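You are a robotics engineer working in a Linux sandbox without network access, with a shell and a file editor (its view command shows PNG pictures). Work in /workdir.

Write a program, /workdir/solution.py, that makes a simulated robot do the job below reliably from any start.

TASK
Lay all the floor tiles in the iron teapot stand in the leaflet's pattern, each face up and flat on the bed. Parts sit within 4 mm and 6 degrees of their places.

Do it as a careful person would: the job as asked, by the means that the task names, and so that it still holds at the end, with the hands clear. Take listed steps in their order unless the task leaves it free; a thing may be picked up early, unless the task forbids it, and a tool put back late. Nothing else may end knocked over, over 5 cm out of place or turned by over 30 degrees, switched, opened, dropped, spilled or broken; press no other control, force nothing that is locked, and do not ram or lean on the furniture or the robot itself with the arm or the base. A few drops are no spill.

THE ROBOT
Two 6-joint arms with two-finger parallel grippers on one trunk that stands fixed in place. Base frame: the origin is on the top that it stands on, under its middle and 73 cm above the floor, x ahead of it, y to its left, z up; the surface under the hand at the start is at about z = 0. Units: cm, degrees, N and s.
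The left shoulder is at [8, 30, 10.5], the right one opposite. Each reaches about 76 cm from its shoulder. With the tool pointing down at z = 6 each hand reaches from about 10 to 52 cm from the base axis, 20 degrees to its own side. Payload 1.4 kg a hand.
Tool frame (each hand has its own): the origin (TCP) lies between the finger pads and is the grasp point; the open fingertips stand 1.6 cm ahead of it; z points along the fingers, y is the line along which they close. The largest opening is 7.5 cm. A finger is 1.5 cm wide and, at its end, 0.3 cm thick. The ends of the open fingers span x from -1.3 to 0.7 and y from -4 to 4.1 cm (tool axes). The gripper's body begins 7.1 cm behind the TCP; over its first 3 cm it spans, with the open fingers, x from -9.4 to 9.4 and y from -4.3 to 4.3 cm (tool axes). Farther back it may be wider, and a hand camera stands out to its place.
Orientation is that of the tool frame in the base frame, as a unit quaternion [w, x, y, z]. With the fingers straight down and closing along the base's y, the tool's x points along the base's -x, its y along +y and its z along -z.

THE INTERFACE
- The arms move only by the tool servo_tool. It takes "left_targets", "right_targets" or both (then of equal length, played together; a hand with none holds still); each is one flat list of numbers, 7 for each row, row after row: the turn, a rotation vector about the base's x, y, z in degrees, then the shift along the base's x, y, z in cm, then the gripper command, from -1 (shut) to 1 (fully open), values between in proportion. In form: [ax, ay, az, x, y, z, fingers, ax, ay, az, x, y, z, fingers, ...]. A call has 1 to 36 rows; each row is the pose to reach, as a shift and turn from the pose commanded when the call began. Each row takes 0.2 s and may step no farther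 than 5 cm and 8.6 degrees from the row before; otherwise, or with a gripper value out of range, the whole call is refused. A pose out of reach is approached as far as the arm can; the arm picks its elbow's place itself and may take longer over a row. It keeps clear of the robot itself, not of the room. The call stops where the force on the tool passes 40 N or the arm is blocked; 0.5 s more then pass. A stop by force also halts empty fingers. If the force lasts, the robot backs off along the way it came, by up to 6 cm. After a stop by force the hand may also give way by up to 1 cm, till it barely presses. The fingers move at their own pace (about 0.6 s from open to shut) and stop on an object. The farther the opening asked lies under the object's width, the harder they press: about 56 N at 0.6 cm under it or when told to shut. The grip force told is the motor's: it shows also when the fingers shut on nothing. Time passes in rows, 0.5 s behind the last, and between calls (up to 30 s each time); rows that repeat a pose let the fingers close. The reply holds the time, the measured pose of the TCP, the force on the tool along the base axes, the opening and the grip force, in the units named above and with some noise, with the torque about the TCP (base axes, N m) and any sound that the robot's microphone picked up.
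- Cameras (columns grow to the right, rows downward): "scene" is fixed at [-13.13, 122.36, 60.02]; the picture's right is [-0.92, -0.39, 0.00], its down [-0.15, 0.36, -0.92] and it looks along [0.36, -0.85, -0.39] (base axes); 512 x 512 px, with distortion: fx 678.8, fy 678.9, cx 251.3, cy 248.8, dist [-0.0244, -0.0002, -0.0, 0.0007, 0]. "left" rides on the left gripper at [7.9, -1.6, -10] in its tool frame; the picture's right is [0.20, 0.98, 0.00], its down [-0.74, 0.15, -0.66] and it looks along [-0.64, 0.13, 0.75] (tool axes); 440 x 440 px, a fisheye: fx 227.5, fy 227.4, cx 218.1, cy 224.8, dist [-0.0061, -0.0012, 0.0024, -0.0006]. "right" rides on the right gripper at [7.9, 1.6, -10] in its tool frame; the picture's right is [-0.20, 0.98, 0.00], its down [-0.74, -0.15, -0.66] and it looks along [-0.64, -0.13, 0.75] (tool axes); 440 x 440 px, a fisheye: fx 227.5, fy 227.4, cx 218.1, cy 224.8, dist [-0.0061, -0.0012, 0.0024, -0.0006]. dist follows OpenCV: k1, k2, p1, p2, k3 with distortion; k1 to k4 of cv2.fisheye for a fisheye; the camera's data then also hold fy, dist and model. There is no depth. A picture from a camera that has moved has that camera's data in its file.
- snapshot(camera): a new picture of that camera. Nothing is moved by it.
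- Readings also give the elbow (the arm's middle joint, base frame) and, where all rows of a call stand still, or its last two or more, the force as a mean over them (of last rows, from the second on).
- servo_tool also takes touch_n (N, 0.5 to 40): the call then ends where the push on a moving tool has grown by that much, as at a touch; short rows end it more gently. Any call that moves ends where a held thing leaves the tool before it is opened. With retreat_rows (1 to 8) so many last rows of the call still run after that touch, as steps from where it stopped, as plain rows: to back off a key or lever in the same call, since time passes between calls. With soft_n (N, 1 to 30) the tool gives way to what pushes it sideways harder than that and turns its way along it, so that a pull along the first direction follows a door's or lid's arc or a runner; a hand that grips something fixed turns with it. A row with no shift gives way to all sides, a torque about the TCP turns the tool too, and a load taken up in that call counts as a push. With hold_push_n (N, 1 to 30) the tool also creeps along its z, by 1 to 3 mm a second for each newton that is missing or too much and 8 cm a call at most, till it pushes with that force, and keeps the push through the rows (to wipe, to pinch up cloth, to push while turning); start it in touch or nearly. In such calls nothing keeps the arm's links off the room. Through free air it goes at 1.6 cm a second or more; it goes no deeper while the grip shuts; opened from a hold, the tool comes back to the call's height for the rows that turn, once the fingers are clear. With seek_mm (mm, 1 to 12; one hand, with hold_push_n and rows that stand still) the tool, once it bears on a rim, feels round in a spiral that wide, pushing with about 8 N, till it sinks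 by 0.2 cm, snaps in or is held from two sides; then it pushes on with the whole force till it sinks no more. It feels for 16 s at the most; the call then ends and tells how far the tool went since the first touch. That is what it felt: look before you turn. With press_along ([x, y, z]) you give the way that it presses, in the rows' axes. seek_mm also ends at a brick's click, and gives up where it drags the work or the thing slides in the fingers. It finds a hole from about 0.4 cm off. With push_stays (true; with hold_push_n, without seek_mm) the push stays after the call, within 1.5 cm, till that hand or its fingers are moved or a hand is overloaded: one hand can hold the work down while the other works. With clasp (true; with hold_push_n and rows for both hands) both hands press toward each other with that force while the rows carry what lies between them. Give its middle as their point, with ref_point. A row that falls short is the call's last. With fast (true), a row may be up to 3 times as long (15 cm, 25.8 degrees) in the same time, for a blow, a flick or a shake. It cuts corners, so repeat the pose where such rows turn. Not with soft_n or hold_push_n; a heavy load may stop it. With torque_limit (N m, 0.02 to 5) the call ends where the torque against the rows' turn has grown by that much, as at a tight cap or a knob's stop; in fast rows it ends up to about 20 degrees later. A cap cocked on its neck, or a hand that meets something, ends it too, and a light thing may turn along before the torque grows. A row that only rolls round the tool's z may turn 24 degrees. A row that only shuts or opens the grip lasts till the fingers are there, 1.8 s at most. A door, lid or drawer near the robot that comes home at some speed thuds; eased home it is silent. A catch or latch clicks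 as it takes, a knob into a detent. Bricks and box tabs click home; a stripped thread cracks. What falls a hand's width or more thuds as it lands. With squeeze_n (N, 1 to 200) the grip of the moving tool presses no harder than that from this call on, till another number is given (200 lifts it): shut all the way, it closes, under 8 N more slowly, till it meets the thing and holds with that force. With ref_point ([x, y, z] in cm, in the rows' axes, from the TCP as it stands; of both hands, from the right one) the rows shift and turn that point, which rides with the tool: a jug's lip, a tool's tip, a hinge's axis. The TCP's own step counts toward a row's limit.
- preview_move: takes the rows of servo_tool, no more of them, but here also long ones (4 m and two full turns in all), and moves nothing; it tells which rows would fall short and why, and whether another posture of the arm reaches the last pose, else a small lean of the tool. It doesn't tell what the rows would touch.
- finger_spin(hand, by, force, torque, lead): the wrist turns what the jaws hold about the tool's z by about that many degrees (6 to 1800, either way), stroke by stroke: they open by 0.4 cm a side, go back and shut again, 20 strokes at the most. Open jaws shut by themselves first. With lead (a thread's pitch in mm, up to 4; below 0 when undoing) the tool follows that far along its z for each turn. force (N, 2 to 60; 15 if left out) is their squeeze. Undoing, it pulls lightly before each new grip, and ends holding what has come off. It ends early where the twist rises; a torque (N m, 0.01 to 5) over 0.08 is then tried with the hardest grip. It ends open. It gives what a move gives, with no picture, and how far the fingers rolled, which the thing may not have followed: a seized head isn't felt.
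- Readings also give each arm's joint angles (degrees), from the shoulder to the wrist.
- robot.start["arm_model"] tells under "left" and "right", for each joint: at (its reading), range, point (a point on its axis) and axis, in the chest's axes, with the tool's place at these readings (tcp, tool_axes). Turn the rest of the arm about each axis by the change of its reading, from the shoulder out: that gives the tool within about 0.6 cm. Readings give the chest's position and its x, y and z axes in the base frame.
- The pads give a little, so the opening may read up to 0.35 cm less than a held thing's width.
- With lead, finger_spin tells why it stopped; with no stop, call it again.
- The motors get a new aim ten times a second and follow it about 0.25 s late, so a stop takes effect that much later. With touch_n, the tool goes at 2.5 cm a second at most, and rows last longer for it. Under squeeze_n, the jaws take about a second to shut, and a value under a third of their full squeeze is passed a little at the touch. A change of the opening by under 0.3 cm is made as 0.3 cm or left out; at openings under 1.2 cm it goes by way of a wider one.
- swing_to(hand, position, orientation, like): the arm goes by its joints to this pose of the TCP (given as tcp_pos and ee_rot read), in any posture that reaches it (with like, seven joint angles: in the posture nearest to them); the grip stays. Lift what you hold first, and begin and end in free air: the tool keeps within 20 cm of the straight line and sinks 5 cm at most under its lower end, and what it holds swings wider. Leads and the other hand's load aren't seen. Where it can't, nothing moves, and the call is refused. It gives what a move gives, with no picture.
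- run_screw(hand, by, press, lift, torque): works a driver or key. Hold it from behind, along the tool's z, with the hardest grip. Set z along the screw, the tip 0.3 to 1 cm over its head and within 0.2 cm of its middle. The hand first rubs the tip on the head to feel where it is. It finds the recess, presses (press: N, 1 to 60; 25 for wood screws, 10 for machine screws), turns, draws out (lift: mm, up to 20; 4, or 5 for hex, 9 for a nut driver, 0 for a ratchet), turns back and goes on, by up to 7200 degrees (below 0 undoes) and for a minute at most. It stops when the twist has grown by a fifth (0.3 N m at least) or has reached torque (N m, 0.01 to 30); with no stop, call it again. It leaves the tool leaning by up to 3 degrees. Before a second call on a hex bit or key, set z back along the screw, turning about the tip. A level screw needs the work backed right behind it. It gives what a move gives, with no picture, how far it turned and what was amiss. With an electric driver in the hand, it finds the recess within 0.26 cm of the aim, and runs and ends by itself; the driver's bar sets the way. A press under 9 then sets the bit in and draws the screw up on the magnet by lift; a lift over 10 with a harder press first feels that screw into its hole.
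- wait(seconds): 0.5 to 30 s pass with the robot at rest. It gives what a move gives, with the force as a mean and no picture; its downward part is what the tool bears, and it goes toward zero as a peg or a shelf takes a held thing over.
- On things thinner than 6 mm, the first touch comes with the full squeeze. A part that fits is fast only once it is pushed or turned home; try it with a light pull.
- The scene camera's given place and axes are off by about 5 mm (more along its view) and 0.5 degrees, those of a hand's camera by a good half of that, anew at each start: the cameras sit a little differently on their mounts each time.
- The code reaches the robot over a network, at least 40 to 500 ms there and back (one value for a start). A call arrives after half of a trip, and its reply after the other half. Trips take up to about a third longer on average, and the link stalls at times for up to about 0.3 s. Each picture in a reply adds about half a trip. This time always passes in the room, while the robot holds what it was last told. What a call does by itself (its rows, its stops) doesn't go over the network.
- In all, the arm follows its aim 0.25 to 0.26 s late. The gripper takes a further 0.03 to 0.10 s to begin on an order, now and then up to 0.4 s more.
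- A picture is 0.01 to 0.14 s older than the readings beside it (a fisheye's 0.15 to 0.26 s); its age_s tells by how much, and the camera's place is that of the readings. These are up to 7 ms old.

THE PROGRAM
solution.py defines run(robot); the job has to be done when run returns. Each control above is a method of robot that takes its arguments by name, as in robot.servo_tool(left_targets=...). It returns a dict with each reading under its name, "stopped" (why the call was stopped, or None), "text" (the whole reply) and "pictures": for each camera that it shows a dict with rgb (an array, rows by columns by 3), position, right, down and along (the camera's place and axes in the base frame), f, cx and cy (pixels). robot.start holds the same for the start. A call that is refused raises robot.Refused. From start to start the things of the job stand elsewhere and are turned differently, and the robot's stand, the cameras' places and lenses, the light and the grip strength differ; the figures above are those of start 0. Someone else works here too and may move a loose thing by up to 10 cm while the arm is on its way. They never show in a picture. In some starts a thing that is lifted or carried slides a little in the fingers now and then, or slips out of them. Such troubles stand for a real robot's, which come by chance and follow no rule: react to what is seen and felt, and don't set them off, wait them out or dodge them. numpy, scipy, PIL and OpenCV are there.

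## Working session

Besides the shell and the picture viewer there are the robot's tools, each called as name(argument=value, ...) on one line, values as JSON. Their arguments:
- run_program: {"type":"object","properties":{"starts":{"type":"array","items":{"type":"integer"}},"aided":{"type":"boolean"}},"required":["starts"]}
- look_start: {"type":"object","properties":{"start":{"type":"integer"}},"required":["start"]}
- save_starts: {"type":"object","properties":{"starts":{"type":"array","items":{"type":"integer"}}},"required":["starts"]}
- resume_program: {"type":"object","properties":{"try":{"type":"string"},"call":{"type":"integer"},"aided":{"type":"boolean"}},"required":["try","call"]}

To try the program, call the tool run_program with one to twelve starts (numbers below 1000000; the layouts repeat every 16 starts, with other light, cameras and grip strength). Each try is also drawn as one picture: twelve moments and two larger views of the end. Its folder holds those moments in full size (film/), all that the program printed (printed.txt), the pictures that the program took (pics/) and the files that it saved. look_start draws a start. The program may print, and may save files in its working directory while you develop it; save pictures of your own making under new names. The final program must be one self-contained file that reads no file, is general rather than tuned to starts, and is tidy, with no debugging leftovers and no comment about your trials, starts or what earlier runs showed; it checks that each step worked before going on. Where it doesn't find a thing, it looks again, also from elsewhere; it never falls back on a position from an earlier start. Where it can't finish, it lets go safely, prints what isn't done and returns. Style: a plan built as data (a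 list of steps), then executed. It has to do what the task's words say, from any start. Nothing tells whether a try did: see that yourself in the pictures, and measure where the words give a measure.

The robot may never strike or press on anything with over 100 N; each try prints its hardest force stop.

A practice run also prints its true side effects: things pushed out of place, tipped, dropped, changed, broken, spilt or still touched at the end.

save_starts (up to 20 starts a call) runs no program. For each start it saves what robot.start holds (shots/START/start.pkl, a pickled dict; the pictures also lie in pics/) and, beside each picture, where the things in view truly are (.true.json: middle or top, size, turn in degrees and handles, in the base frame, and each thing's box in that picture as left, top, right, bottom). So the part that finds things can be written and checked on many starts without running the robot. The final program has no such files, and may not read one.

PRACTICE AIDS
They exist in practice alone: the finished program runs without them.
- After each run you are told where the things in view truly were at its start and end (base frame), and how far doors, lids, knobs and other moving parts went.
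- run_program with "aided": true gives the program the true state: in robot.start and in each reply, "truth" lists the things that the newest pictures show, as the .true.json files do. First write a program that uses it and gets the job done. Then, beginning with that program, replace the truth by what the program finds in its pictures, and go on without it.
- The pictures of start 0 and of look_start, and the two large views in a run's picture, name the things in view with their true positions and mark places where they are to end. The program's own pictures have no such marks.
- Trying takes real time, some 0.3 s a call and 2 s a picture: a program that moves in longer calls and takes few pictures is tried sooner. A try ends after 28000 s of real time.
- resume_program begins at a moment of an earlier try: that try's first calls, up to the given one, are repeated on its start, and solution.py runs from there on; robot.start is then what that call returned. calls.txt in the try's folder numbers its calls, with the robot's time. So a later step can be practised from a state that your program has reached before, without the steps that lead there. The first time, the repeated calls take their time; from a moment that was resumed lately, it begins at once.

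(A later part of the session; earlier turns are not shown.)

```bash
cd /workdir && cat src/10_geometry.py src/20_things.py src/30_arm.py
```

```text
"""Lays the fifteen floor tiles in the iron teapot stand, in the leaflet's pattern and order.

The hands first look over the table. Every picture is matched with models of the tiles and the
stand, and one Kalman filter keeps both their places and the errors of the arms. Tiles out of
reach are fetched. Each tile is then pinched by its upper edge, measured in the fingers, lowered
into its place and checked there.

Lengths are in cm, angles in radians, poses are 4 x 4 matrices.
"""
from collections import Counter
from dataclasses import dataclass, field, replace
from functools import cache
from itertools import islice, product

import cv2
import numpy as np
from numpy.linalg import inv, norm, solve
from scipy import ndimage
from scipy.optimize import minimize
from scipy.spatial import ConvexHull
from scipy.spatial.transform import Rotation

# ------------------------------------------------------------------------------------ geometry

DEG = np.pi / 180
X, Y, Z = np.eye(3)


def pose(rotation, position):
    result = np.eye(4)
    result[:3, :3], result[:3, 3] = rotation, position
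    return result


def shift(vector):
    return pose(np.eye(3), vector)


def turn(vector):
    return pose(cv2.Rodrigues(np.array(vector, float))[0], 0)


def twist(six):
    """The pose made of a shift and a rotation vector."""
    return shift(six[:3]) @ turn(six[3:])


def untwist(frame):
    return np.concatenate([frame[:3, 3], Rotation.from_matrix(frame[:3, :3]).as_rotvec()])


def between(start, end, pace, swing):
    """Poses that lead from one pose to another, in even steps of at most this shift and turn."""
    step = untwist(inv(start) @ end)
    count = int(max(norm(step[:3]) / pace, norm(step[3:]) / swing)) + 1
    return [start @ twist(step * (n + 1) / count) for n in range(count)]


def level(x, y, yaw, z=0.0):
    return shift([x, y, z]) @ turn(yaw * Z)


def flatten(frame):
    """x, y and yaw of a pose that is about level."""
    yaw = np.arctan2(frame[1, 0] - frame[0, 1], frame[0, 0] + frame[1, 1])
    return np.array([frame[0, 3], frame[1, 3], yaw])


def tilt_of(frame):
    return np.arccos(np.clip(frame[2, 2], -1, 1))


def apply(frame, points):
    return points @ frame[:3, :3].T + frame[:3, 3]


def unit(vectors):
    return vectors / (norm(vectors, axis=-1, keepdims=True) + 1e-12)


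def wrap(angle, period=2 * np.pi):
    return (angle + period / 2) % period - period / 2


def bearing(vector):
    return np.arctan2(vector[1], vector[0])


def apart(a, b):
    """The distance between two poses as seen from above."""
    return norm(a[:2, 3] - b[:2, 3])


def is_near(a, b, distance, degrees):
    return apart(a, b) < distance and abs(flatten(inv(a) @ b)[2]) < degrees * DEG


def slope(function, size, step=1e-4):
    """The Jacobian of a function at zero."""
    base = function(np.zeros(size))
    return np.array([function(step * e) - base for e in np.eye(size)]).T / step


def rectangle(length, width):
    return np.array([[-1, -1], [1, -1], [1, 1], [-1, 1]]) * [length / 2, width / 2]


def triangle(base):
    return np.array([[-2, -1], [2, -1], [0, 1]]) * base / 4


def raised(outline, *heights):
    return np.vstack([np.c_[outline, np.full(len(outline), z)] for z in heights])


def placed(outline, frame):
    """An outline as seen from above when it lies at the frame."""
    return apply(frame, raised(outline, 0))[:, :2]


def sides(outline):
    """The ends and the outward normal of each side of an outline."""
    for a, b in zip(outline, np.roll(outline, -1, 0)):
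        yield a, b, np.cross(unit(np.r_[b - a, 0]), Z)


def faces(corners):
    """The planes that bound the convex solid with these corners."""
    return np.unique(ConvexHull(corners).equations.round(5), axis=0)


def outside(planes, points):
    """How far, at least, each point lies outside a convex solid."""
    return (points @ planes[:, :-1].T + planes[:, -1]).max(-1)


def gap(first, second):
    """How far, at least, two convex outlines are apart; below zero where they overlap."""
    def beyond(a, b):
        normals = unit(np.roll(a, -1, 0) - a) @ [[0, -1], [1, 0]]
        return ((b @ normals.T).min(0) - (a * normals).sum(1)).max()
    return max(beyond(first, second), beyond(second, first))


def hides(planes, eye, points, margin):
    """Which of the points a convex solid, grown by the margin, hides from the eye."""
    rate = (points - eye) @ planes[:, :3].T + 1e-9
    when = (margin - planes[:, :3] @ eye - planes[:, 3]) / rate
    enters = np.where(rate < 0, when, 0).max(1, initial=0)
    return enters < np.where(rate > 0, when, 1).min(1, initial=0.997)



# ------------------------------------------------------------------------------------ the things

THICK, BED, RIM = 1.2, 1.42, 2.1
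FLOORS = (0, THICK, BED, RIM, BED + THICK)  # the heights that things may rest at
STAND_OUTSIDE, STAND_INSIDE = rectangle(27.65, 13.25), rectangle(26.1, 11.7)
HANDLES, WITHIN_BORDERS = rectangle(32.9, 7.0), rectangle(21.7, 7.3)
TABLE, GREEN, WARM, LIGHT, DARK, BLUE, OTHER, BEIGE = range(8)  # what a pixel's colour looks like
BACK_TONE = (0.12, 0.22, 0.02)


class Edges:
    """Points along a thing's edges, with the normals of the two faces that meet there."""

    def __init__(self, lines):
        rows = [(a + at * unit(b - a), unit(b - a), first, second, weight, number)
                for number, (a, b, first, second, weight) in enumerate(lines)
                for at in np.linspace(0.25, norm(b - a) - 0.25, int(6 + 1.5 * norm(b - a)))]
        self.points, self.along, self.first, self.second, self.weight, self.line = map(
            np.array, zip(*rows))
        self.column = np.unique(self.points[:, :2].round(3), axis=0, return_inverse=True)[1].ravel()


def wall_edges(outline, low, high, low_weight):
    for a, b, normal in sides(outline):
        yield np.r_[a, high], np.r_[b, high], Z, normal, 1.0
        yield np.r_[a, low], np.r_[b, low], normal, normal, low_weight


@dataclass(eq=False)
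class Kind:
    """A kind of thing. Its tone is its brightness, warmth and greenness beside the table."""
    name: str
    outline: np.ndarray
    period: float
    colour: int
    tone: tuple
    height: float = THICK
    edges: Edges = None
    roof: tuple = (1, 1, 1)  # the share of its height at one end, in the middle and at the other end
    proper: "Kind" = None  # what an overturned tile is when it lies face up

    def __post_init__(self):
        outline, height = self.outline, self.height
        self.proper, self.radius = self.proper or self, norm(outline, axis=1).max()
        corners = self.roofed(raised(np.vstack([outline, outline * [0, 1]]), 0, height))
        self.corners, self.solid = corners[ConvexHull(corners).vertices], faces(corners)
        edges = self.edges = self.edges or Edges(wall_edges(outline, 0.05, height - 0.03, 0.5))
        edges.points, ahead = self.roofed(edges.points), self.roofed(edges.points + 0.01 * edges.along)
        edges.along = unit(ahead - edges.points)
        self.inset = edges.points - 0.25 * edges.second if height == THICK else None
        self.border = edges.points[edges.weight == 1]
        self.ring = np.vstack([np.linspace([*a, 0], [*b, 0], int(norm(b - a)) + 3) + 1.5 * normal
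                               for a, b, normal in sides(outline)])
        grid = np.mgrid[-1:1:12j, -1:1:12j].reshape(2, -1).T * outline.max(0)
        self.top = self.roofed(raised(grid[outside(faces(outline), grid) < -0.25], height))

    def roofed(self, points):
        share = np.interp(points[:, 0] / self.outline[:, 0].max(), [-1, 0, 1], self.roof)
        return np.c_[points[:, :2], share * points[:, 2]]

    def overturned(self):
        """The kinds that a tile makes when it lies on its face or stands on a side."""
        yield replace(self, name=f"{self.name} on its face", colour=BEIGE, tone=BACK_TONE, edges=None)
        length, width = np.ptp(self.outline, axis=0)
        ways = [(length, width, (1, 1, 1))]
        if len(self.outline) == 3:
            ways = [(length, width, (0, 1, 0)), (length / 2 ** 0.5, width / 2 ** 0.5, (2, 1, 0))]
        for foot, height, roof in ways:
            yield replace(self, name=f"{self.name} on its edge", outline=rectangle(foot, THICK),
                          period=2 * np.pi, height=height, edges=None, roof=roof)

    def lies_flat(self, frame, floor):
        return abs(apply(frame, raised(self.outline, 0))[:, 2] - floor).max() < 0.35

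    def turned_like(self, frame, other):
        """Of the poses that look the same as the frame, the one nearest to the other."""
        yaw = flatten(inv(frame) @ other)[2]
        return frame @ level(0, 0, yaw - wrap(yaw, self.period))


STAND = Kind("stand", STAND_OUTSIDE, np.pi, GREEN, (-0.08, -0.02, 0.12), RIM,
             Edges([*wall_edges(STAND_OUTSIDE, 0.95, 2.06, 0.2),
                    *wall_edges(STAND_INSIDE[::-1], BED, 2.06, 0.2)]))
LONG = Kind("long border", rectangle(21.5, 2.1), np.pi, WARM, (-0.43, 0.49, -0.09))
SHORT = Kind("short border", rectangle(11.5, 2.1), np.pi, WARM, (0.17, 0.6, 0.12))
SMALL = Kind("small triangle", triangle(4.9), 2 * np.pi, LIGHT, (0.39, 0.11, 0.02))
LARGE = Kind("large triangle", triangle(6.9), 2 * np.pi, DARK, (-0.68, 0.0, -0.04))
RED_FLOWER = Kind("red flower", rectangle(4.98, 4.98), np.pi / 2, WARM, (-0.12, 0.78, -0.06))
BLUE_FLOWER = Kind("blue flower", rectangle(4.98, 4.98), np.pi / 2, BLUE, (0.05, -0.25, 0.0))
BORDERS = (LONG, SHORT)
TILES = (*BORDERS, SMALL, RED_FLOWER, LARGE, BLUE_FLOWER)
RIM_PARTS = [np.array([a, b, d, c])
             for (a, b, _), (c, d, _) in zip(sides(STAND_OUTSIDE), sides(STAND_INSIDE))]
RIM_SOLIDS = [faces(raised(part, 0.95, 2.0)) for part in RIM_PARTS]
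# The stand as seen from above: outlines with their heights.
RELIEF = [(STAND_OUTSIDE, BED), *((part, RIM) for part in RIM_PARTS),
          *((rectangle(2.7, 7.0) + [x, 0], RIM) for x in (-15.1, 15.1))]
STAND_SOLIDS = [faces(raised(outline, 0, top)) for outline, top in RELIEF]

# The leaflet leans back from its front edge, which is its x axis. The wall is behind its foot.
LEAFLET = np.array([[x, y, z] for x in (-21, 21) for y, z in [(0, 0), (15.3, 26.5), (19.3, 0)]])
LEAFLET_PICTURES = np.array(list(product((-13.2, 0, 13.3), (0.16, 0.44, 0.73))))

FOOT_PLATES = [rectangle(7, 20) + [6, y] for y in (30, -30)]
FEET = [rectangle(10, 10), *FOOT_PLATES]  # where the robot stands on the table

# Tiles are set this far outward of their places, to leave room for those that follow.
LEEWAY = {LONG: (0, 0.04), SHORT: (0.04, 0), SMALL: (0.11, 0.09), RED_FLOWER: (0.11, 0),
          LARGE: (0.07, 0.1), BLUE_FLOWER: (0, 0)}


@dataclass(eq=False)
class Slot:
    """A tile's place in the stand."""
    kind: Kind
    x: float
    y: float
    degrees: float

    def __post_init__(self):
        self.pose = level(self.x, self.y, self.degrees * DEG, BED)
        self.aim = shift([*np.sign([self.x, self.y]) * LEEWAY[self.kind], 0]) @ self.pose
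        self.mouth = RIM if self.kind in BORDERS else BED + THICK  # the top of its surround

    def __str__(self):
        return f"{self.kind.name} at ({self.x}, {self.y})"


PATTERN = [
    Slot(LONG, 0, 4.7, 0), Slot(LONG, 0, -4.7, 0),
    Slot(SHORT, 11.9, 0, 90), Slot(SHORT, -11.9, 0, 90),
    Slot(SMALL, 9.885, 2.685, -45), Slot(SMALL, 9.885, -2.685, -135),
    Slot(SMALL, -9.885, 2.685, 45), Slot(SMALL, -9.885, -2.685, 135),
    Slot(RED_FLOWER, 7.2, 0, 45), Slot(RED_FLOWER, -7.2, 0, 45),
    Slot(LARGE, 3.6, 1.82, 180), Slot(LARGE, 3.6, -1.82, 0),
    Slot(LARGE, -3.6, 1.82, 180), Slot(LARGE, -3.6, -1.82, 0),
    Slot(BLUE_FLOWER, 0, 0, 45),
]
NEEDED = Counter(slot.kind for slot in PATTERN)

# ------------------------------------------------------------------------------------ the arms

# The hand's frame lies between the fingertips. With the fingers down its z is up and its x points
# away from the camera; the fingers close along its y.
TCP_TO_HAND = shift([0.12, 0, 1.23]) @ turn(np.pi * Y)
WRIST_TO_HAND = shift([4.4, 0, 16.6]) @ TCP_TO_HAND
SHOULDER_OUT, UPPER_ARM, FOREARM, FOREARM_BEND, WRIST = 2.0, 26.4, 25.224, 13.76 * DEG, 7.41
JOINT_LOW = np.array([-145, -85, 24, -86, 5, -115]) * DEG
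JOINT_HIGH = np.array([170, 115, 170, 86, 175, 115]) * DEG
SHOULDER, SIDEWAYS = np.eye(6)[1], np.eye(6)[[0, 3, 5]]  # the joints that make the last small moves
OPEN = 7.5
# Cuts through a finger: height, least and greatest x, inner and outer y beyond half the opening.
FINGER = [(0.0, -0.59, 0.59, -0.05, 0.19), (2.7, -0.65, 2.91, 0.04, 0.64),
          (6.77, -0.63, 6.41, 0.18, 2.35), (8.5, -0.73, 6.6, 0.18, 2.35)]


class Trouble(Exception):
    """A step did not go as planned."""


class NoWay(Trouble):
    """A move was not begun, for want of reach or room."""


def finger_cuts(opening, side):
    return np.array([[[x, side * (y + opening / 2), z] for x, y in product((x0, x1), (y0, y1))]
                     for z, x0, x1, y0, y1 in FINGER])


def loads(q):
    """The pull of the arm's own weight on each joint, roughly."""
    upper, fore, tool = np.sin(np.cumsum(q[1:4]) - [0, FOREARM_BEND, 0])
    return np.array([0, upper + 0.8 * fore + 0.2 * tool, fore + 0.3 * tool, tool, np.cos(q[4]), q[5]])


def stiction(q):
    """How far each joint's friction lets it trail its aim."""
    return ([0.35, 0.2, 0.2, 0.55, 0.55, 0.75] + abs(loads(q)) * [0, 0.85, 0.63, 0.9, 0, 0]) * DEG


class Arm:
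    """One arm as its motors know it: kinematics, readings and the pose last commanded."""

    def __init__(self, robot, name, side):
        self.robot, self.name, self.side = robot, name, side
        self.base = np.array([6.0, 30.0 * side, 10.49])
        self.read(robot.start)
        self.aim, self.adrift = self.hand(self.joints), False
        self.grip, self.parked = OPEN, self.posture(-60 * DEG, 17, 12)
        picture = robot.start["pictures"][name]
        axes = Rotation.from_matrix(np.array([picture[axis] for axis in ("right", "down", "along")]).T)
        self.mount = inv(self.aim) @ pose(axes.as_matrix(), picture["position"])

    def links(self, q):
        """The frames of the shoulder, the elbow, the two wrist joints and the hand."""
        shoulder = (shift(self.base) @ turn(-self.side * q[0] * Z) @ shift(SHOULDER_OUT * X)
                    @ turn(q[1] * Y))
        elbow = shoulder @ shift(UPPER_ARM * Z) @ turn((q[2] - FOREARM_BEND) * Y)
        pitch = elbow @ shift(FOREARM * Z) @ turn((q[3] + FOREARM_BEND) * Y)
        wrist = pitch @ shift(WRIST * Z)
        hand = (wrist @ turn(self.side * (np.pi / 2 - q[4]) * X) @ turn(-self.side * q[5] * Z)
                @ WRIST_TO_HAND)
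        return np.array([shoulder, elbow, pitch, wrist, hand])

    def hand(self, q):
        return self.links(q)[-1]

    def solve(self, hand):
        """The joint angles for a pose of the hand; NaN where it is out of reach."""
        wrist = hand @ inv(WRIST_TO_HAND)
        x, y, z = wrist[:3, 3] - self.base
        heading = np.arctan2(y, x)
        local = turn(-heading * Z) @ wrist
        pitch = np.arctan2(local[0, 2], local[2, 2]) % (2 * np.pi)
        out, up = np.hypot(x, y) - SHOULDER_OUT - WRIST * np.sin(pitch), z - WRIST * np.cos(pitch)
        cosine = (out ** 2 + up ** 2 - UPPER_ARM ** 2 - FOREARM ** 2) / (2 * UPPER_ARM * FOREARM)
        if abs(cosine) > 1:
            return np.full(6, np.nan)
        bend = np.arccos(cosine)
        lift = np.arctan2(out, up) - np.arctan2(FOREARM * np.sin(bend), UPPER_ARM + FOREARM * cosine)
        return np.array([-self.side * heading, lift, bend + FOREARM_BEND,
                         pitch - lift - bend - FOREARM_BEND,
                         np.pi / 2 + self.side * np.arcsin(np.clip(local[1, 2], -1, 1)),
                         -self.side * np.arctan2(local[1, 0], local[1, 1])])

    def posture(self, heading, out, up, tilt=0.0, roll=0.0):
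        """Joint angles by the first joint's angle, the wrist's reach and the fingertips' height."""
        hand = level(*self.base[:2], -self.side * heading) @ shift([out, 0, up + 17.83])
        q = self.solve(hand @ turn((np.pi - tilt) * Y) @ WRIST_TO_HAND)
        return np.r_[q[:5], roll]

    def own_room(self, q):
        """How much nearer the camera and the wrist may come to the upper arm."""
        shoulder, _, _, wrist, hand = self.links(q)
        camera = (inv(shoulder) @ hand @ self.mount)[:2, 3]
        return min(norm(camera) - 7.3, apart(wrist, shift(self.base)) + 0.4 * max(hand[2, 3], 6) - 20.4)

    def read(self, reply):
        """Takes the joint angles from a reply, refined by its finer reading of the position."""
        q = np.delete(reply[f"{self.name}_joint angles"], 2) * DEG

        def tcp(change):
            return (self.hand(q + change) @ inv(TCP_TO_HAND))[:3, 3]
        rates = slope(tcp, 6)
        miss = reply[f"{self.name}_tcp_pos"] - tcp(0)
        self.joints = q + rates.T @ solve(rates @ rates.T + 400 * np.eye(3), miss)
        self.opening = reply[f"{self.name}_gripper_width"]

    @property
    def overbent(self):
        return self.joints[2] < FOREARM_BEND

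    @property
    def is_parked(self):
        return abs(self.joints - self.parked).max() < 3 * DEG

    def commanded(self):
        q = self.solve(self.aim)
        return self.joints if np.isnan(q).any() else q

    def drive(self):
        """Which way each joint is being driven, from -1 to 1."""
        return np.clip((self.commanded() - self.joints) / stiction(self.joints), -1, 1) ** 3

    def targets(self, hands, opening):
        """Poses of the hand as rows for servo_tool."""
        start, turned, rows = self.aim @ inv(TCP_TO_HAND), np.zeros(3), []
        for hand in hands:
            tcp = hand @ inv(TCP_TO_HAND)
            least = untwist(tcp @ inv(start))[3:] / DEG
            turned = least - 360 * unit(least) * (norm(least - turned) > 180)
            rows += [*turned, *(tcp - start)[:3, 3], 2 * opening / OPEN - 1]
        return {f"{self.name}_targets": [float(value) for value in rows]}

    def balks_at(self, way, opening, obstacles):
        """Whether the robot would keep the arm from the last of these postures, to spare itself."""
        try:
            text = self.robot.preview_move(**self.targets(map(self.hand, way), opening))["text"]
        except self.robot.Refused:
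            return False
        return "last pose" in text and any(obstacle in text for obstacle in obstacles)

    def play(self, hands, **options):
        """Takes the hand through these poses."""
        hands = [hand for ends in zip([self.aim, *hands], hands)
                 for hand in between(*ends, 4.7, 8.5 * DEG)]
        for part in (hands[first:first + 36] for first in range(0, len(hands), 36)):
            try:
                reply = self.robot.servo_tool(**self.targets(part, self.grip), **options)
            except self.robot.Refused as refusal:
                raise Trouble(f"the {self.name} arm refused to move: {refusal}") from refusal
            was_overbent = self.overbent
            self.read(reply)
            self.aim = part[-1]
            if reply["stopped"] or "out of reach" in reply["text"] or self.overbent > was_overbent:
                self.aim, self.adrift = self.hand(self.joints), not reply["stopped"] or self.overbent
                raise Trouble(f"the {self.name} arm stopped: {reply['stopped'] or 'it fell short'}")

    def raise_elbow(self, q):
        """Brings an elbow that has snapped through the straight back up, in the posture q."""
        tcp = self.hand(q) @ inv(TCP_TO_HAND)
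        self.read(self.robot.swing_to(
            hand=self.name, position=tcp[:3, 3].tolist(), like=np.insert(q / DEG, 2, 0).tolist(),
            orientation=np.roll(Rotation.from_matrix(tcp[:3, :3]).as_quat(), 1).tolist()))
        self.aim = self.hand(q)

    def rock(self, q, joints=(1, 1, -1, 1, 1, 1)):
        """Rocks joints about q, less and less, so that they don't stick short of it."""
        ends = [q + stiction(q) * joints * size * (-1) ** n
                for n, size in enumerate(np.linspace(1.45, 0.6, 13))]
        self.play([self.hand(end) for end in [q, *np.repeat(ends, 2, axis=0), q]])

    def set_fingers(self, opening, **options):
        self.grip = float(np.clip(opening, 0, OPEN))
        self.play([self.aim] * 2, **options)
```

```bash
cd /workdir && cat src/40_vision.py
```

```text
# ------------------------------------------------------------------------------------ pictures

PIXEL_NOISE = 0.35
LENS_CIRCLE, GRIPPER_ROW = 226, 300  # the part of a picture that shows the room
UPPER_ARM_SHELL = faces(raised(rectangle(7, 7.4), -4, UPPER_ARM))
FINGER_EDGES = Edges((cuts[a], cuts[b], Z, Z, 1.0)
                     for cuts in (finger_cuts(OPEN, side).reshape(-1, 3) for side in (1, -1))
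                     for a, b in [(0, 2), (1, 5), (2, 6), (5, 9)])


def sample(image, pixels, method=cv2.INTER_NEAREST):
    grid = pixels.reshape(len(pixels), -1, 2).astype(np.float32)
    return cv2.remap(image, grid, None, method).reshape(pixels.shape[:-1] + image.shape[2:])


def blur(image, sigma):
    return cv2.GaussianBlur(image.astype(np.float32), (0, 0), sigma)


def paint(image, pixels, value, margin=0):
    """Fills the convex hull of the pixels."""
    hull = cv2.convexHull((pixels * 16).astype(np.int32))
    cv2.fillConvexPoly(image, hull, value, shift=4)
    if margin:
        cv2.polylines(image, [hull], True, value, 2 * margin, shift=4)
    return image


class Lens:
    """A hand camera's fisheye."""

    def __init__(self, picture):
        self.focal = np.array([picture["f"], picture["fy"]])
        self.centre = np.array([picture["cx"], picture["cy"]])
        self.bend = np.polynomial.Polynomial([1, *picture["dist"]])
        offsets = np.indices(picture["rgb"].shape[1::-1]).T - self.centre
        angle = radius = norm(offsets / self.focal, axis=2, keepdims=True)
        for _ in range(4):
            angle = radius / self.bend(angle ** 2)
        self.rays = np.dstack([unit(offsets / self.focal) * np.sin(angle), np.cos(angle)])
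        self.clear = (norm(offsets, axis=2) < LENS_CIRCLE).astype(np.uint8)
        self.clear[GRIPPER_ROW:] = self.clear[:4] = self.clear[:, :4] = self.clear[:, -4:] = 0

    def project(self, points):
        angle = np.arctan2(norm(points[..., :2], axis=-1, keepdims=True), points[..., 2:])
        radius = angle * self.bend(np.minimum(angle ** 2, 2))
        return unit(points[..., :2]) * radius * self.focal + self.centre


@dataclass
class Sighting:
    """A thing's pose before the camera, and how the misfit of its edges grows away from it."""
    pose: np.ndarray
    curvature: np.ndarray
    pull: np.ndarray
    support: float
    doubt: float


class View:
    """A picture from a hand, with the arm's readings at that moment."""

    def __init__(self, arm, lens, rgb):
        self.arm, self.joints, self.drive, self.opening = arm, arm.joints, arm.drive(), arm.opening
        self.lens, self.rgb = lens, rgb.astype(np.float32)
        self.grain = np.median(norm(np.diff(self.rgb, axis=1), axis=2)[lens.clear[:, 1:] > 0])
        self.camera = self.clear = self.tone = self.colours = None

    def place(self, camera, mount, leaflet):
        """Sets the camera's pose, masks the arm and the leaflet, and sorts the pixels by colour."""
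        self.camera, self.clear = camera, self.lens.clear.copy()
        for side, cut in product((1, -1), range(3)):
            corners = finger_cuts(self.opening, side)[cut:cut + 2].reshape(-1, 3)
            paint(self.clear, self.lens.project(apply(inv(mount), corners)), 0, 4)
        shoulder, *_, hand = self.arm.links(self.joints)
        self.mask(UPPER_ARM_SHELL, inv(shoulder) @ hand @ mount, 30)
        if leaflet is not None:
            self.mask(faces(LEAFLET), inv(leaflet) @ camera, 100)
        red, green, blue = np.moveaxis(np.log(blur(self.rgb, 0.8) + 8), 2, 0)
        tone = np.dstack([(red + green + blue) / 3, red - blue, green - (red + blue) / 2])
        self.tone = tone - self.table_tone(tone)
        bright, warm, green = np.moveaxis(self.tone, 2, 0)
        blue = cv2.morphologyEx(self.clear * (warm < -0.16), cv2.MORPH_CLOSE, np.ones((9, 9)))
        self.colours = np.select(
            [ndimage.binary_fill_holes(blue), warm > 0.24, (green > 0.06) & (bright < 0.15),
             bright > 0.11, bright < -0.42, abs(warm) < 0.12],
            [BLUE, WARM, GREEN, LIGHT, DARK, TABLE], OTHER).astype(np.uint8)

    def mask(self, solid, eye, depth):
        ahead = apply(eye, depth * self.lens.rays.reshape(-1, 3))
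        self.clear[hides(solid, eye[:3, 3], ahead, 0).reshape(self.clear.shape)] = 0

    def table_tone(self, tone):
        """The tone that the bare table has, or would have, at each pixel."""
        coarse, rays = blur(tone, 1.5)[::4, ::4], self.lens.rays[::4, ::4]
        down = np.maximum(-rays @ self.camera[2, :3], 0.01)
        rough = cv2.morphologyEx(coarse, cv2.MORPH_GRADIENT, np.ones((3, 3))).max(2)
        grey = (self.clear[::4, ::4] > 0) & (abs(coarse[..., 1:]) < [0.45, 0.075]).all(2)
        calm = grey & (rough < 0.07) & (self.camera[2, 3] / down < 80) & (coarse[..., 0] > 4.2)
        areas = (4 / self.lens.focal[0] * self.camera[2, 3]) ** 2 / down ** 3
        patches, count = ndimage.label(calm)
        wide = [patches == n for n in range(1, count + 1) if areas[patches == n].sum() > 50]
        tones = np.array([np.median(coarse[patch], axis=0) for patch in wide]).reshape(-1, 3)
        merits = [np.log(patch.sum()) - 30 * abs(green) - 4 * abs(warm)
                  for patch, (_, warm, green) in zip(wide, tones)]
        if not wide:
            return np.median(coarse[grey], axis=0)
        main = tones[np.argmax(merits)]
        bare = np.any(np.array(wide)[(abs(tones - main) < [0.3, 0.1, 0.04]).all(1)], axis=0)
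        sums = np.dstack([coarse - main, np.ones(bare.shape)]) * bare[..., None]
        sums = blur(sums, 3) + 0.03 * blur(sums, 15)
        return main + cv2.resize(sums[..., :3] / (sums[..., 3:] + 1e-6), tone.shape[1::-1])

    def coloured(self, kind):
        """The pixels that have a kind's colour. That of the tiles' backs overlaps with others."""
        if kind.colour == BEIGE:
            return (abs(blur(self.tone, 1) - BACK_TONE) < [0.5, 0.065, 0.04]).all(2)
        return self.colours == kind.colour

    def pixels(self, points):
        return self.lens.project(apply(inv(self.camera), points))

    def shows(self, points, blockers=()):
        """Which of the points, given before the camera, are in sight."""
        seen = sample(self.clear, self.lens.project(points)) > 0
        for frame, solid, margin in blockers:
            seen &= ~hides(solid, inv(frame)[:3, 3], apply(inv(frame), points), margin)
        return seen

    def trace(self, edges, frame, blockers):
        """The edge points in sight: index, pixel, outward normal and its rate with the pose."""
        eye = unit(inv(frame)[:3, 3] - edges.points)
        facing = np.maximum((eye * edges.first).sum(1), (eye * edges.second).sum(1)) > 0.03
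        index = np.flatnonzero(facing & self.shows(apply(frame, edges.points), blockers))
        points = edges.points[index]
        pixels = self.lens.project(apply(frame, points))
        ahead = self.lens.project(apply(frame, points + 0.01 * edges.along[index]))
        normals = unit(ahead - pixels) @ [[0, 1], [-1, 0]]
        rates = slope(lambda six: (self.lens.project(apply(frame @ twist(six), points))
                                   * normals).sum(1), 6)
        return index, pixels, normals, rates

    def contrast(self, pixels, normals, reach, own):
        """The change of colour across each edge point, and whether the thing's own colour ends there."""
        steps = np.arange(-reach - 1.5, reach + 0.6, 0.5)
        across = pixels[:, None] + steps[:, None] * normals[:, None]
        aside = normals[:, None] @ [[0, 1], [-1, 0]]
        colours = sum(sample(self.rgb, across + n * aside, cv2.INTER_CUBIC) for n in (-1, 0, 1)) / 3
        change = norm(colours[:, 4:] - colours[:, 2:-2], axis=2)
        away = np.nan_to_num(norm(colours - own[:, None], axis=2))
        ends = np.where(away[:, 4:] < away[:, 2:-2], 0.1, 1) / (1 + (away[:, :-4] / (12 + 0.1 * change)) ** 2)
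        return steps[3:-1], change, np.maximum(ends, 0.1)

    def doubt(self, edges, frame, spread):
        """By how many pixels the edges may well be off."""
        rates = self.trace(edges, frame, ())[3]
        return np.sqrt(((rates @ spread) * rates).sum(1).max(initial=0))

    def narrowed(self, edges, frame, spread):
        """What is left of a pose's spread once its edges are known to within a pixel or two."""
        rates = self.trace(edges, frame, ())[3]
        return inv(inv(spread) + rates.T @ rates / (2 * len(rates) + 1))

    def search(self, edges, frame, spread, doubt, blockers, own):
        """Finds the edges from afar, by drawing poses from an ever narrower cloud."""
        index, pixels, normals, rates = self.trace(edges, frame, blockers)
        if doubt < 1 or len(index) < 10:
            return np.zeros(6)
        steps, change, ends = self.contrast(pixels, normals, int(3 * doubt + 2), own(frame, index))
        sharp = change - ndimage.grey_opening(change, size=(1, 11))
        merit = sharp / (sharp + 7) * (ends if doubt < 4 else 1)
        random, mean, cloud = np.random.default_rng(0), np.zeros(6), spread
        for width in np.geomspace(doubt + 1, 1, 11):
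            smooth = ndimage.gaussian_filter1d(merit, width, axis=1)
            tries = random.multivariate_normal(mean, cloud, 800, method="cholesky")
            bins = np.clip(np.rint(2 * (tries @ rates.T - steps[0])).astype(int), 0, len(steps) - 1)
            scores = (smooth[np.arange(len(index)), bins].sum(1)
                      - 0.2 * ((tries @ inv(spread)) * tries).sum(1))
            best = tries[np.argsort(-scores)[:50]]
            mean, cloud = best.mean(0), (best - mean).T @ (best - mean) / 42
        return mean

    def fit(self, edges, start, spread, blockers=(), inset=None, faintest=1):
        """Fits a thing's edges to the picture. Its own colour shows at the inset points."""
        def own(frame, index):
            if inset is None:
                return np.full((len(index), 3), np.nan)
            colours = sample(self.rgb, self.lens.project(apply(frame, inset[index])))
            return np.where(edges.weight[index, None] == 1, colours, np.nan)

        doubt = self.doubt(edges, start, spread)
        if doubt > 40:
            return None
        moved = self.search(edges, start, spread, doubt, blockers, own)
        moved += self.search(edges, start @ twist(moved), spread / 9, doubt / 3, blockers, own)
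        for width in (2.0, 1.4, 1.2):
            frame = start @ twist(moved)
            index, pixels, normals, rates = self.trace(edges, frame, blockers)
            if len(index) < 10:
                return None
            offsets, strength, ends = nearest_peaks(*self.contrast(pixels, normals, 4, own(frame, index)), width)
            line = edges.line[index]
            crowd = np.bincount(line, minlength=1)[line]
            worth = edges.weight[index] * ends * strength / (strength + 10) * np.minimum(3 / crowd, 0.5)
            step = np.zeros(6)
            for _ in range(6):
                misfit = offsets - rates @ step
                weighted = rates.T * worth / (PIXEL_NOISE * (1 + (misfit / (0.6 * width)) ** 2)) ** 2
                step = solve(weighted @ rates + inv(spread), weighted @ offsets - solve(spread, moved))
            moved = moved + step
        columns = edges.column[index]
        found = columns[(abs(misfit) < 1) & (strength > 1.5 * self.grain + faintest)]
        support = np.average(np.isin(columns, found),
                             weights=np.minimum(crowd ** -0.5, 0.35) / np.bincount(columns)[columns])
        return Sighting(frame, weighted @ rates, weighted @ offsets, support, doubt)

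    def patches(self, kind, part, least):
        """The patches in a part of the picture that have a kind's colour and roughly its size."""
        down = np.maximum(-self.lens.rays @ self.camera[2, :3], 0.01)
        areas = ((self.camera[2, 3] - THICK) / self.lens.focal[0]) ** 2 / down ** 3
        near = (self.camera[2, 3] / down < 85) & (down > 0.33)
        labels, count = ndimage.label(ndimage.binary_opening((self.colours == kind.colour) & near & (part > 0)))
        sizes = ndimage.sum(areas, labels, np.arange(count) + 1) / ConvexHull(kind.outline).volume
        return [labels == n + 1 for n in np.flatnonzero((least < sizes) & (sizes < 5))]

    def match(self, kind, votes, floor):
        """The level pose in which a thing of this kind covers the pixels that vote for it most."""
        eye, height = self.camera[:3, 3], floor + kind.height
        rays = self.lens.rays[votes == 1] @ self.camera[:3, :3].T
        middle = eye[:2] + np.median(rays[:, :2] / rays[:, 2:], axis=0) * (height - eye[2])
        cell = kind.radius / 24
        grid = middle + cell * np.mgrid[-64:65, -64:65].T
        votes = sample(np.float32(votes),
                       self.pixels(np.dstack([grid, np.full((129, 129), height)])), cv2.INTER_LINEAR)
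        foot = (eye[:2] - middle) * kind.height / (eye[2] - floor) / cell
        found = []
        for yaw in np.linspace(0, kind.period, 36, endpoint=False):
            face, whole = np.zeros((2, 89, 89), np.float32)
            for outline in (kind.outline, HANDLES) if kind is STAND else (kind.outline,):
                top = outline @ level(0, 0, yaw)[:2, :2].T / cell + 44
                paint(face, top, 1)
                paint(whole, np.vstack([top, top + foot]), 1)
            scores = (cv2.matchTemplate(votes.clip(0), whole + 0.3 * face, cv2.TM_CCORR)
                      + cv2.matchTemplate(votes.clip(None, 0), face + 0.3 * whole, cv2.TM_CCORR))
            _, score, _, (column, row) = cv2.minMaxLoc(scores)
            found.append((score, *grid[row + 44, column + 44], yaw))
        return level(*max(found)[1:], floor)


def nearest_peaks(steps, change, favour, width):
    """For each row, the place, height and favour of a strong peak near its middle."""
    inner, rows = change[:, 1:-1], np.arange(len(change))
    peaks = (inner >= change[:, :-2]) & (inner > change[:, 2:]) & (inner > 3)
    merit = change / (change + 10) * favour * np.exp(-0.5 * (steps / width) ** 2)
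    best = (peaks * merit[:, 1:-1]).argmax(1)
    before, peak, after = (change[rows, best + n] * peaks[rows, best] for n in range(3))
    place = steps[best + 1] + 0.25 * (after - before) / (2 * peak - before - after + 1e-6)
    return place, peak, favour[rows, best + 1]
```

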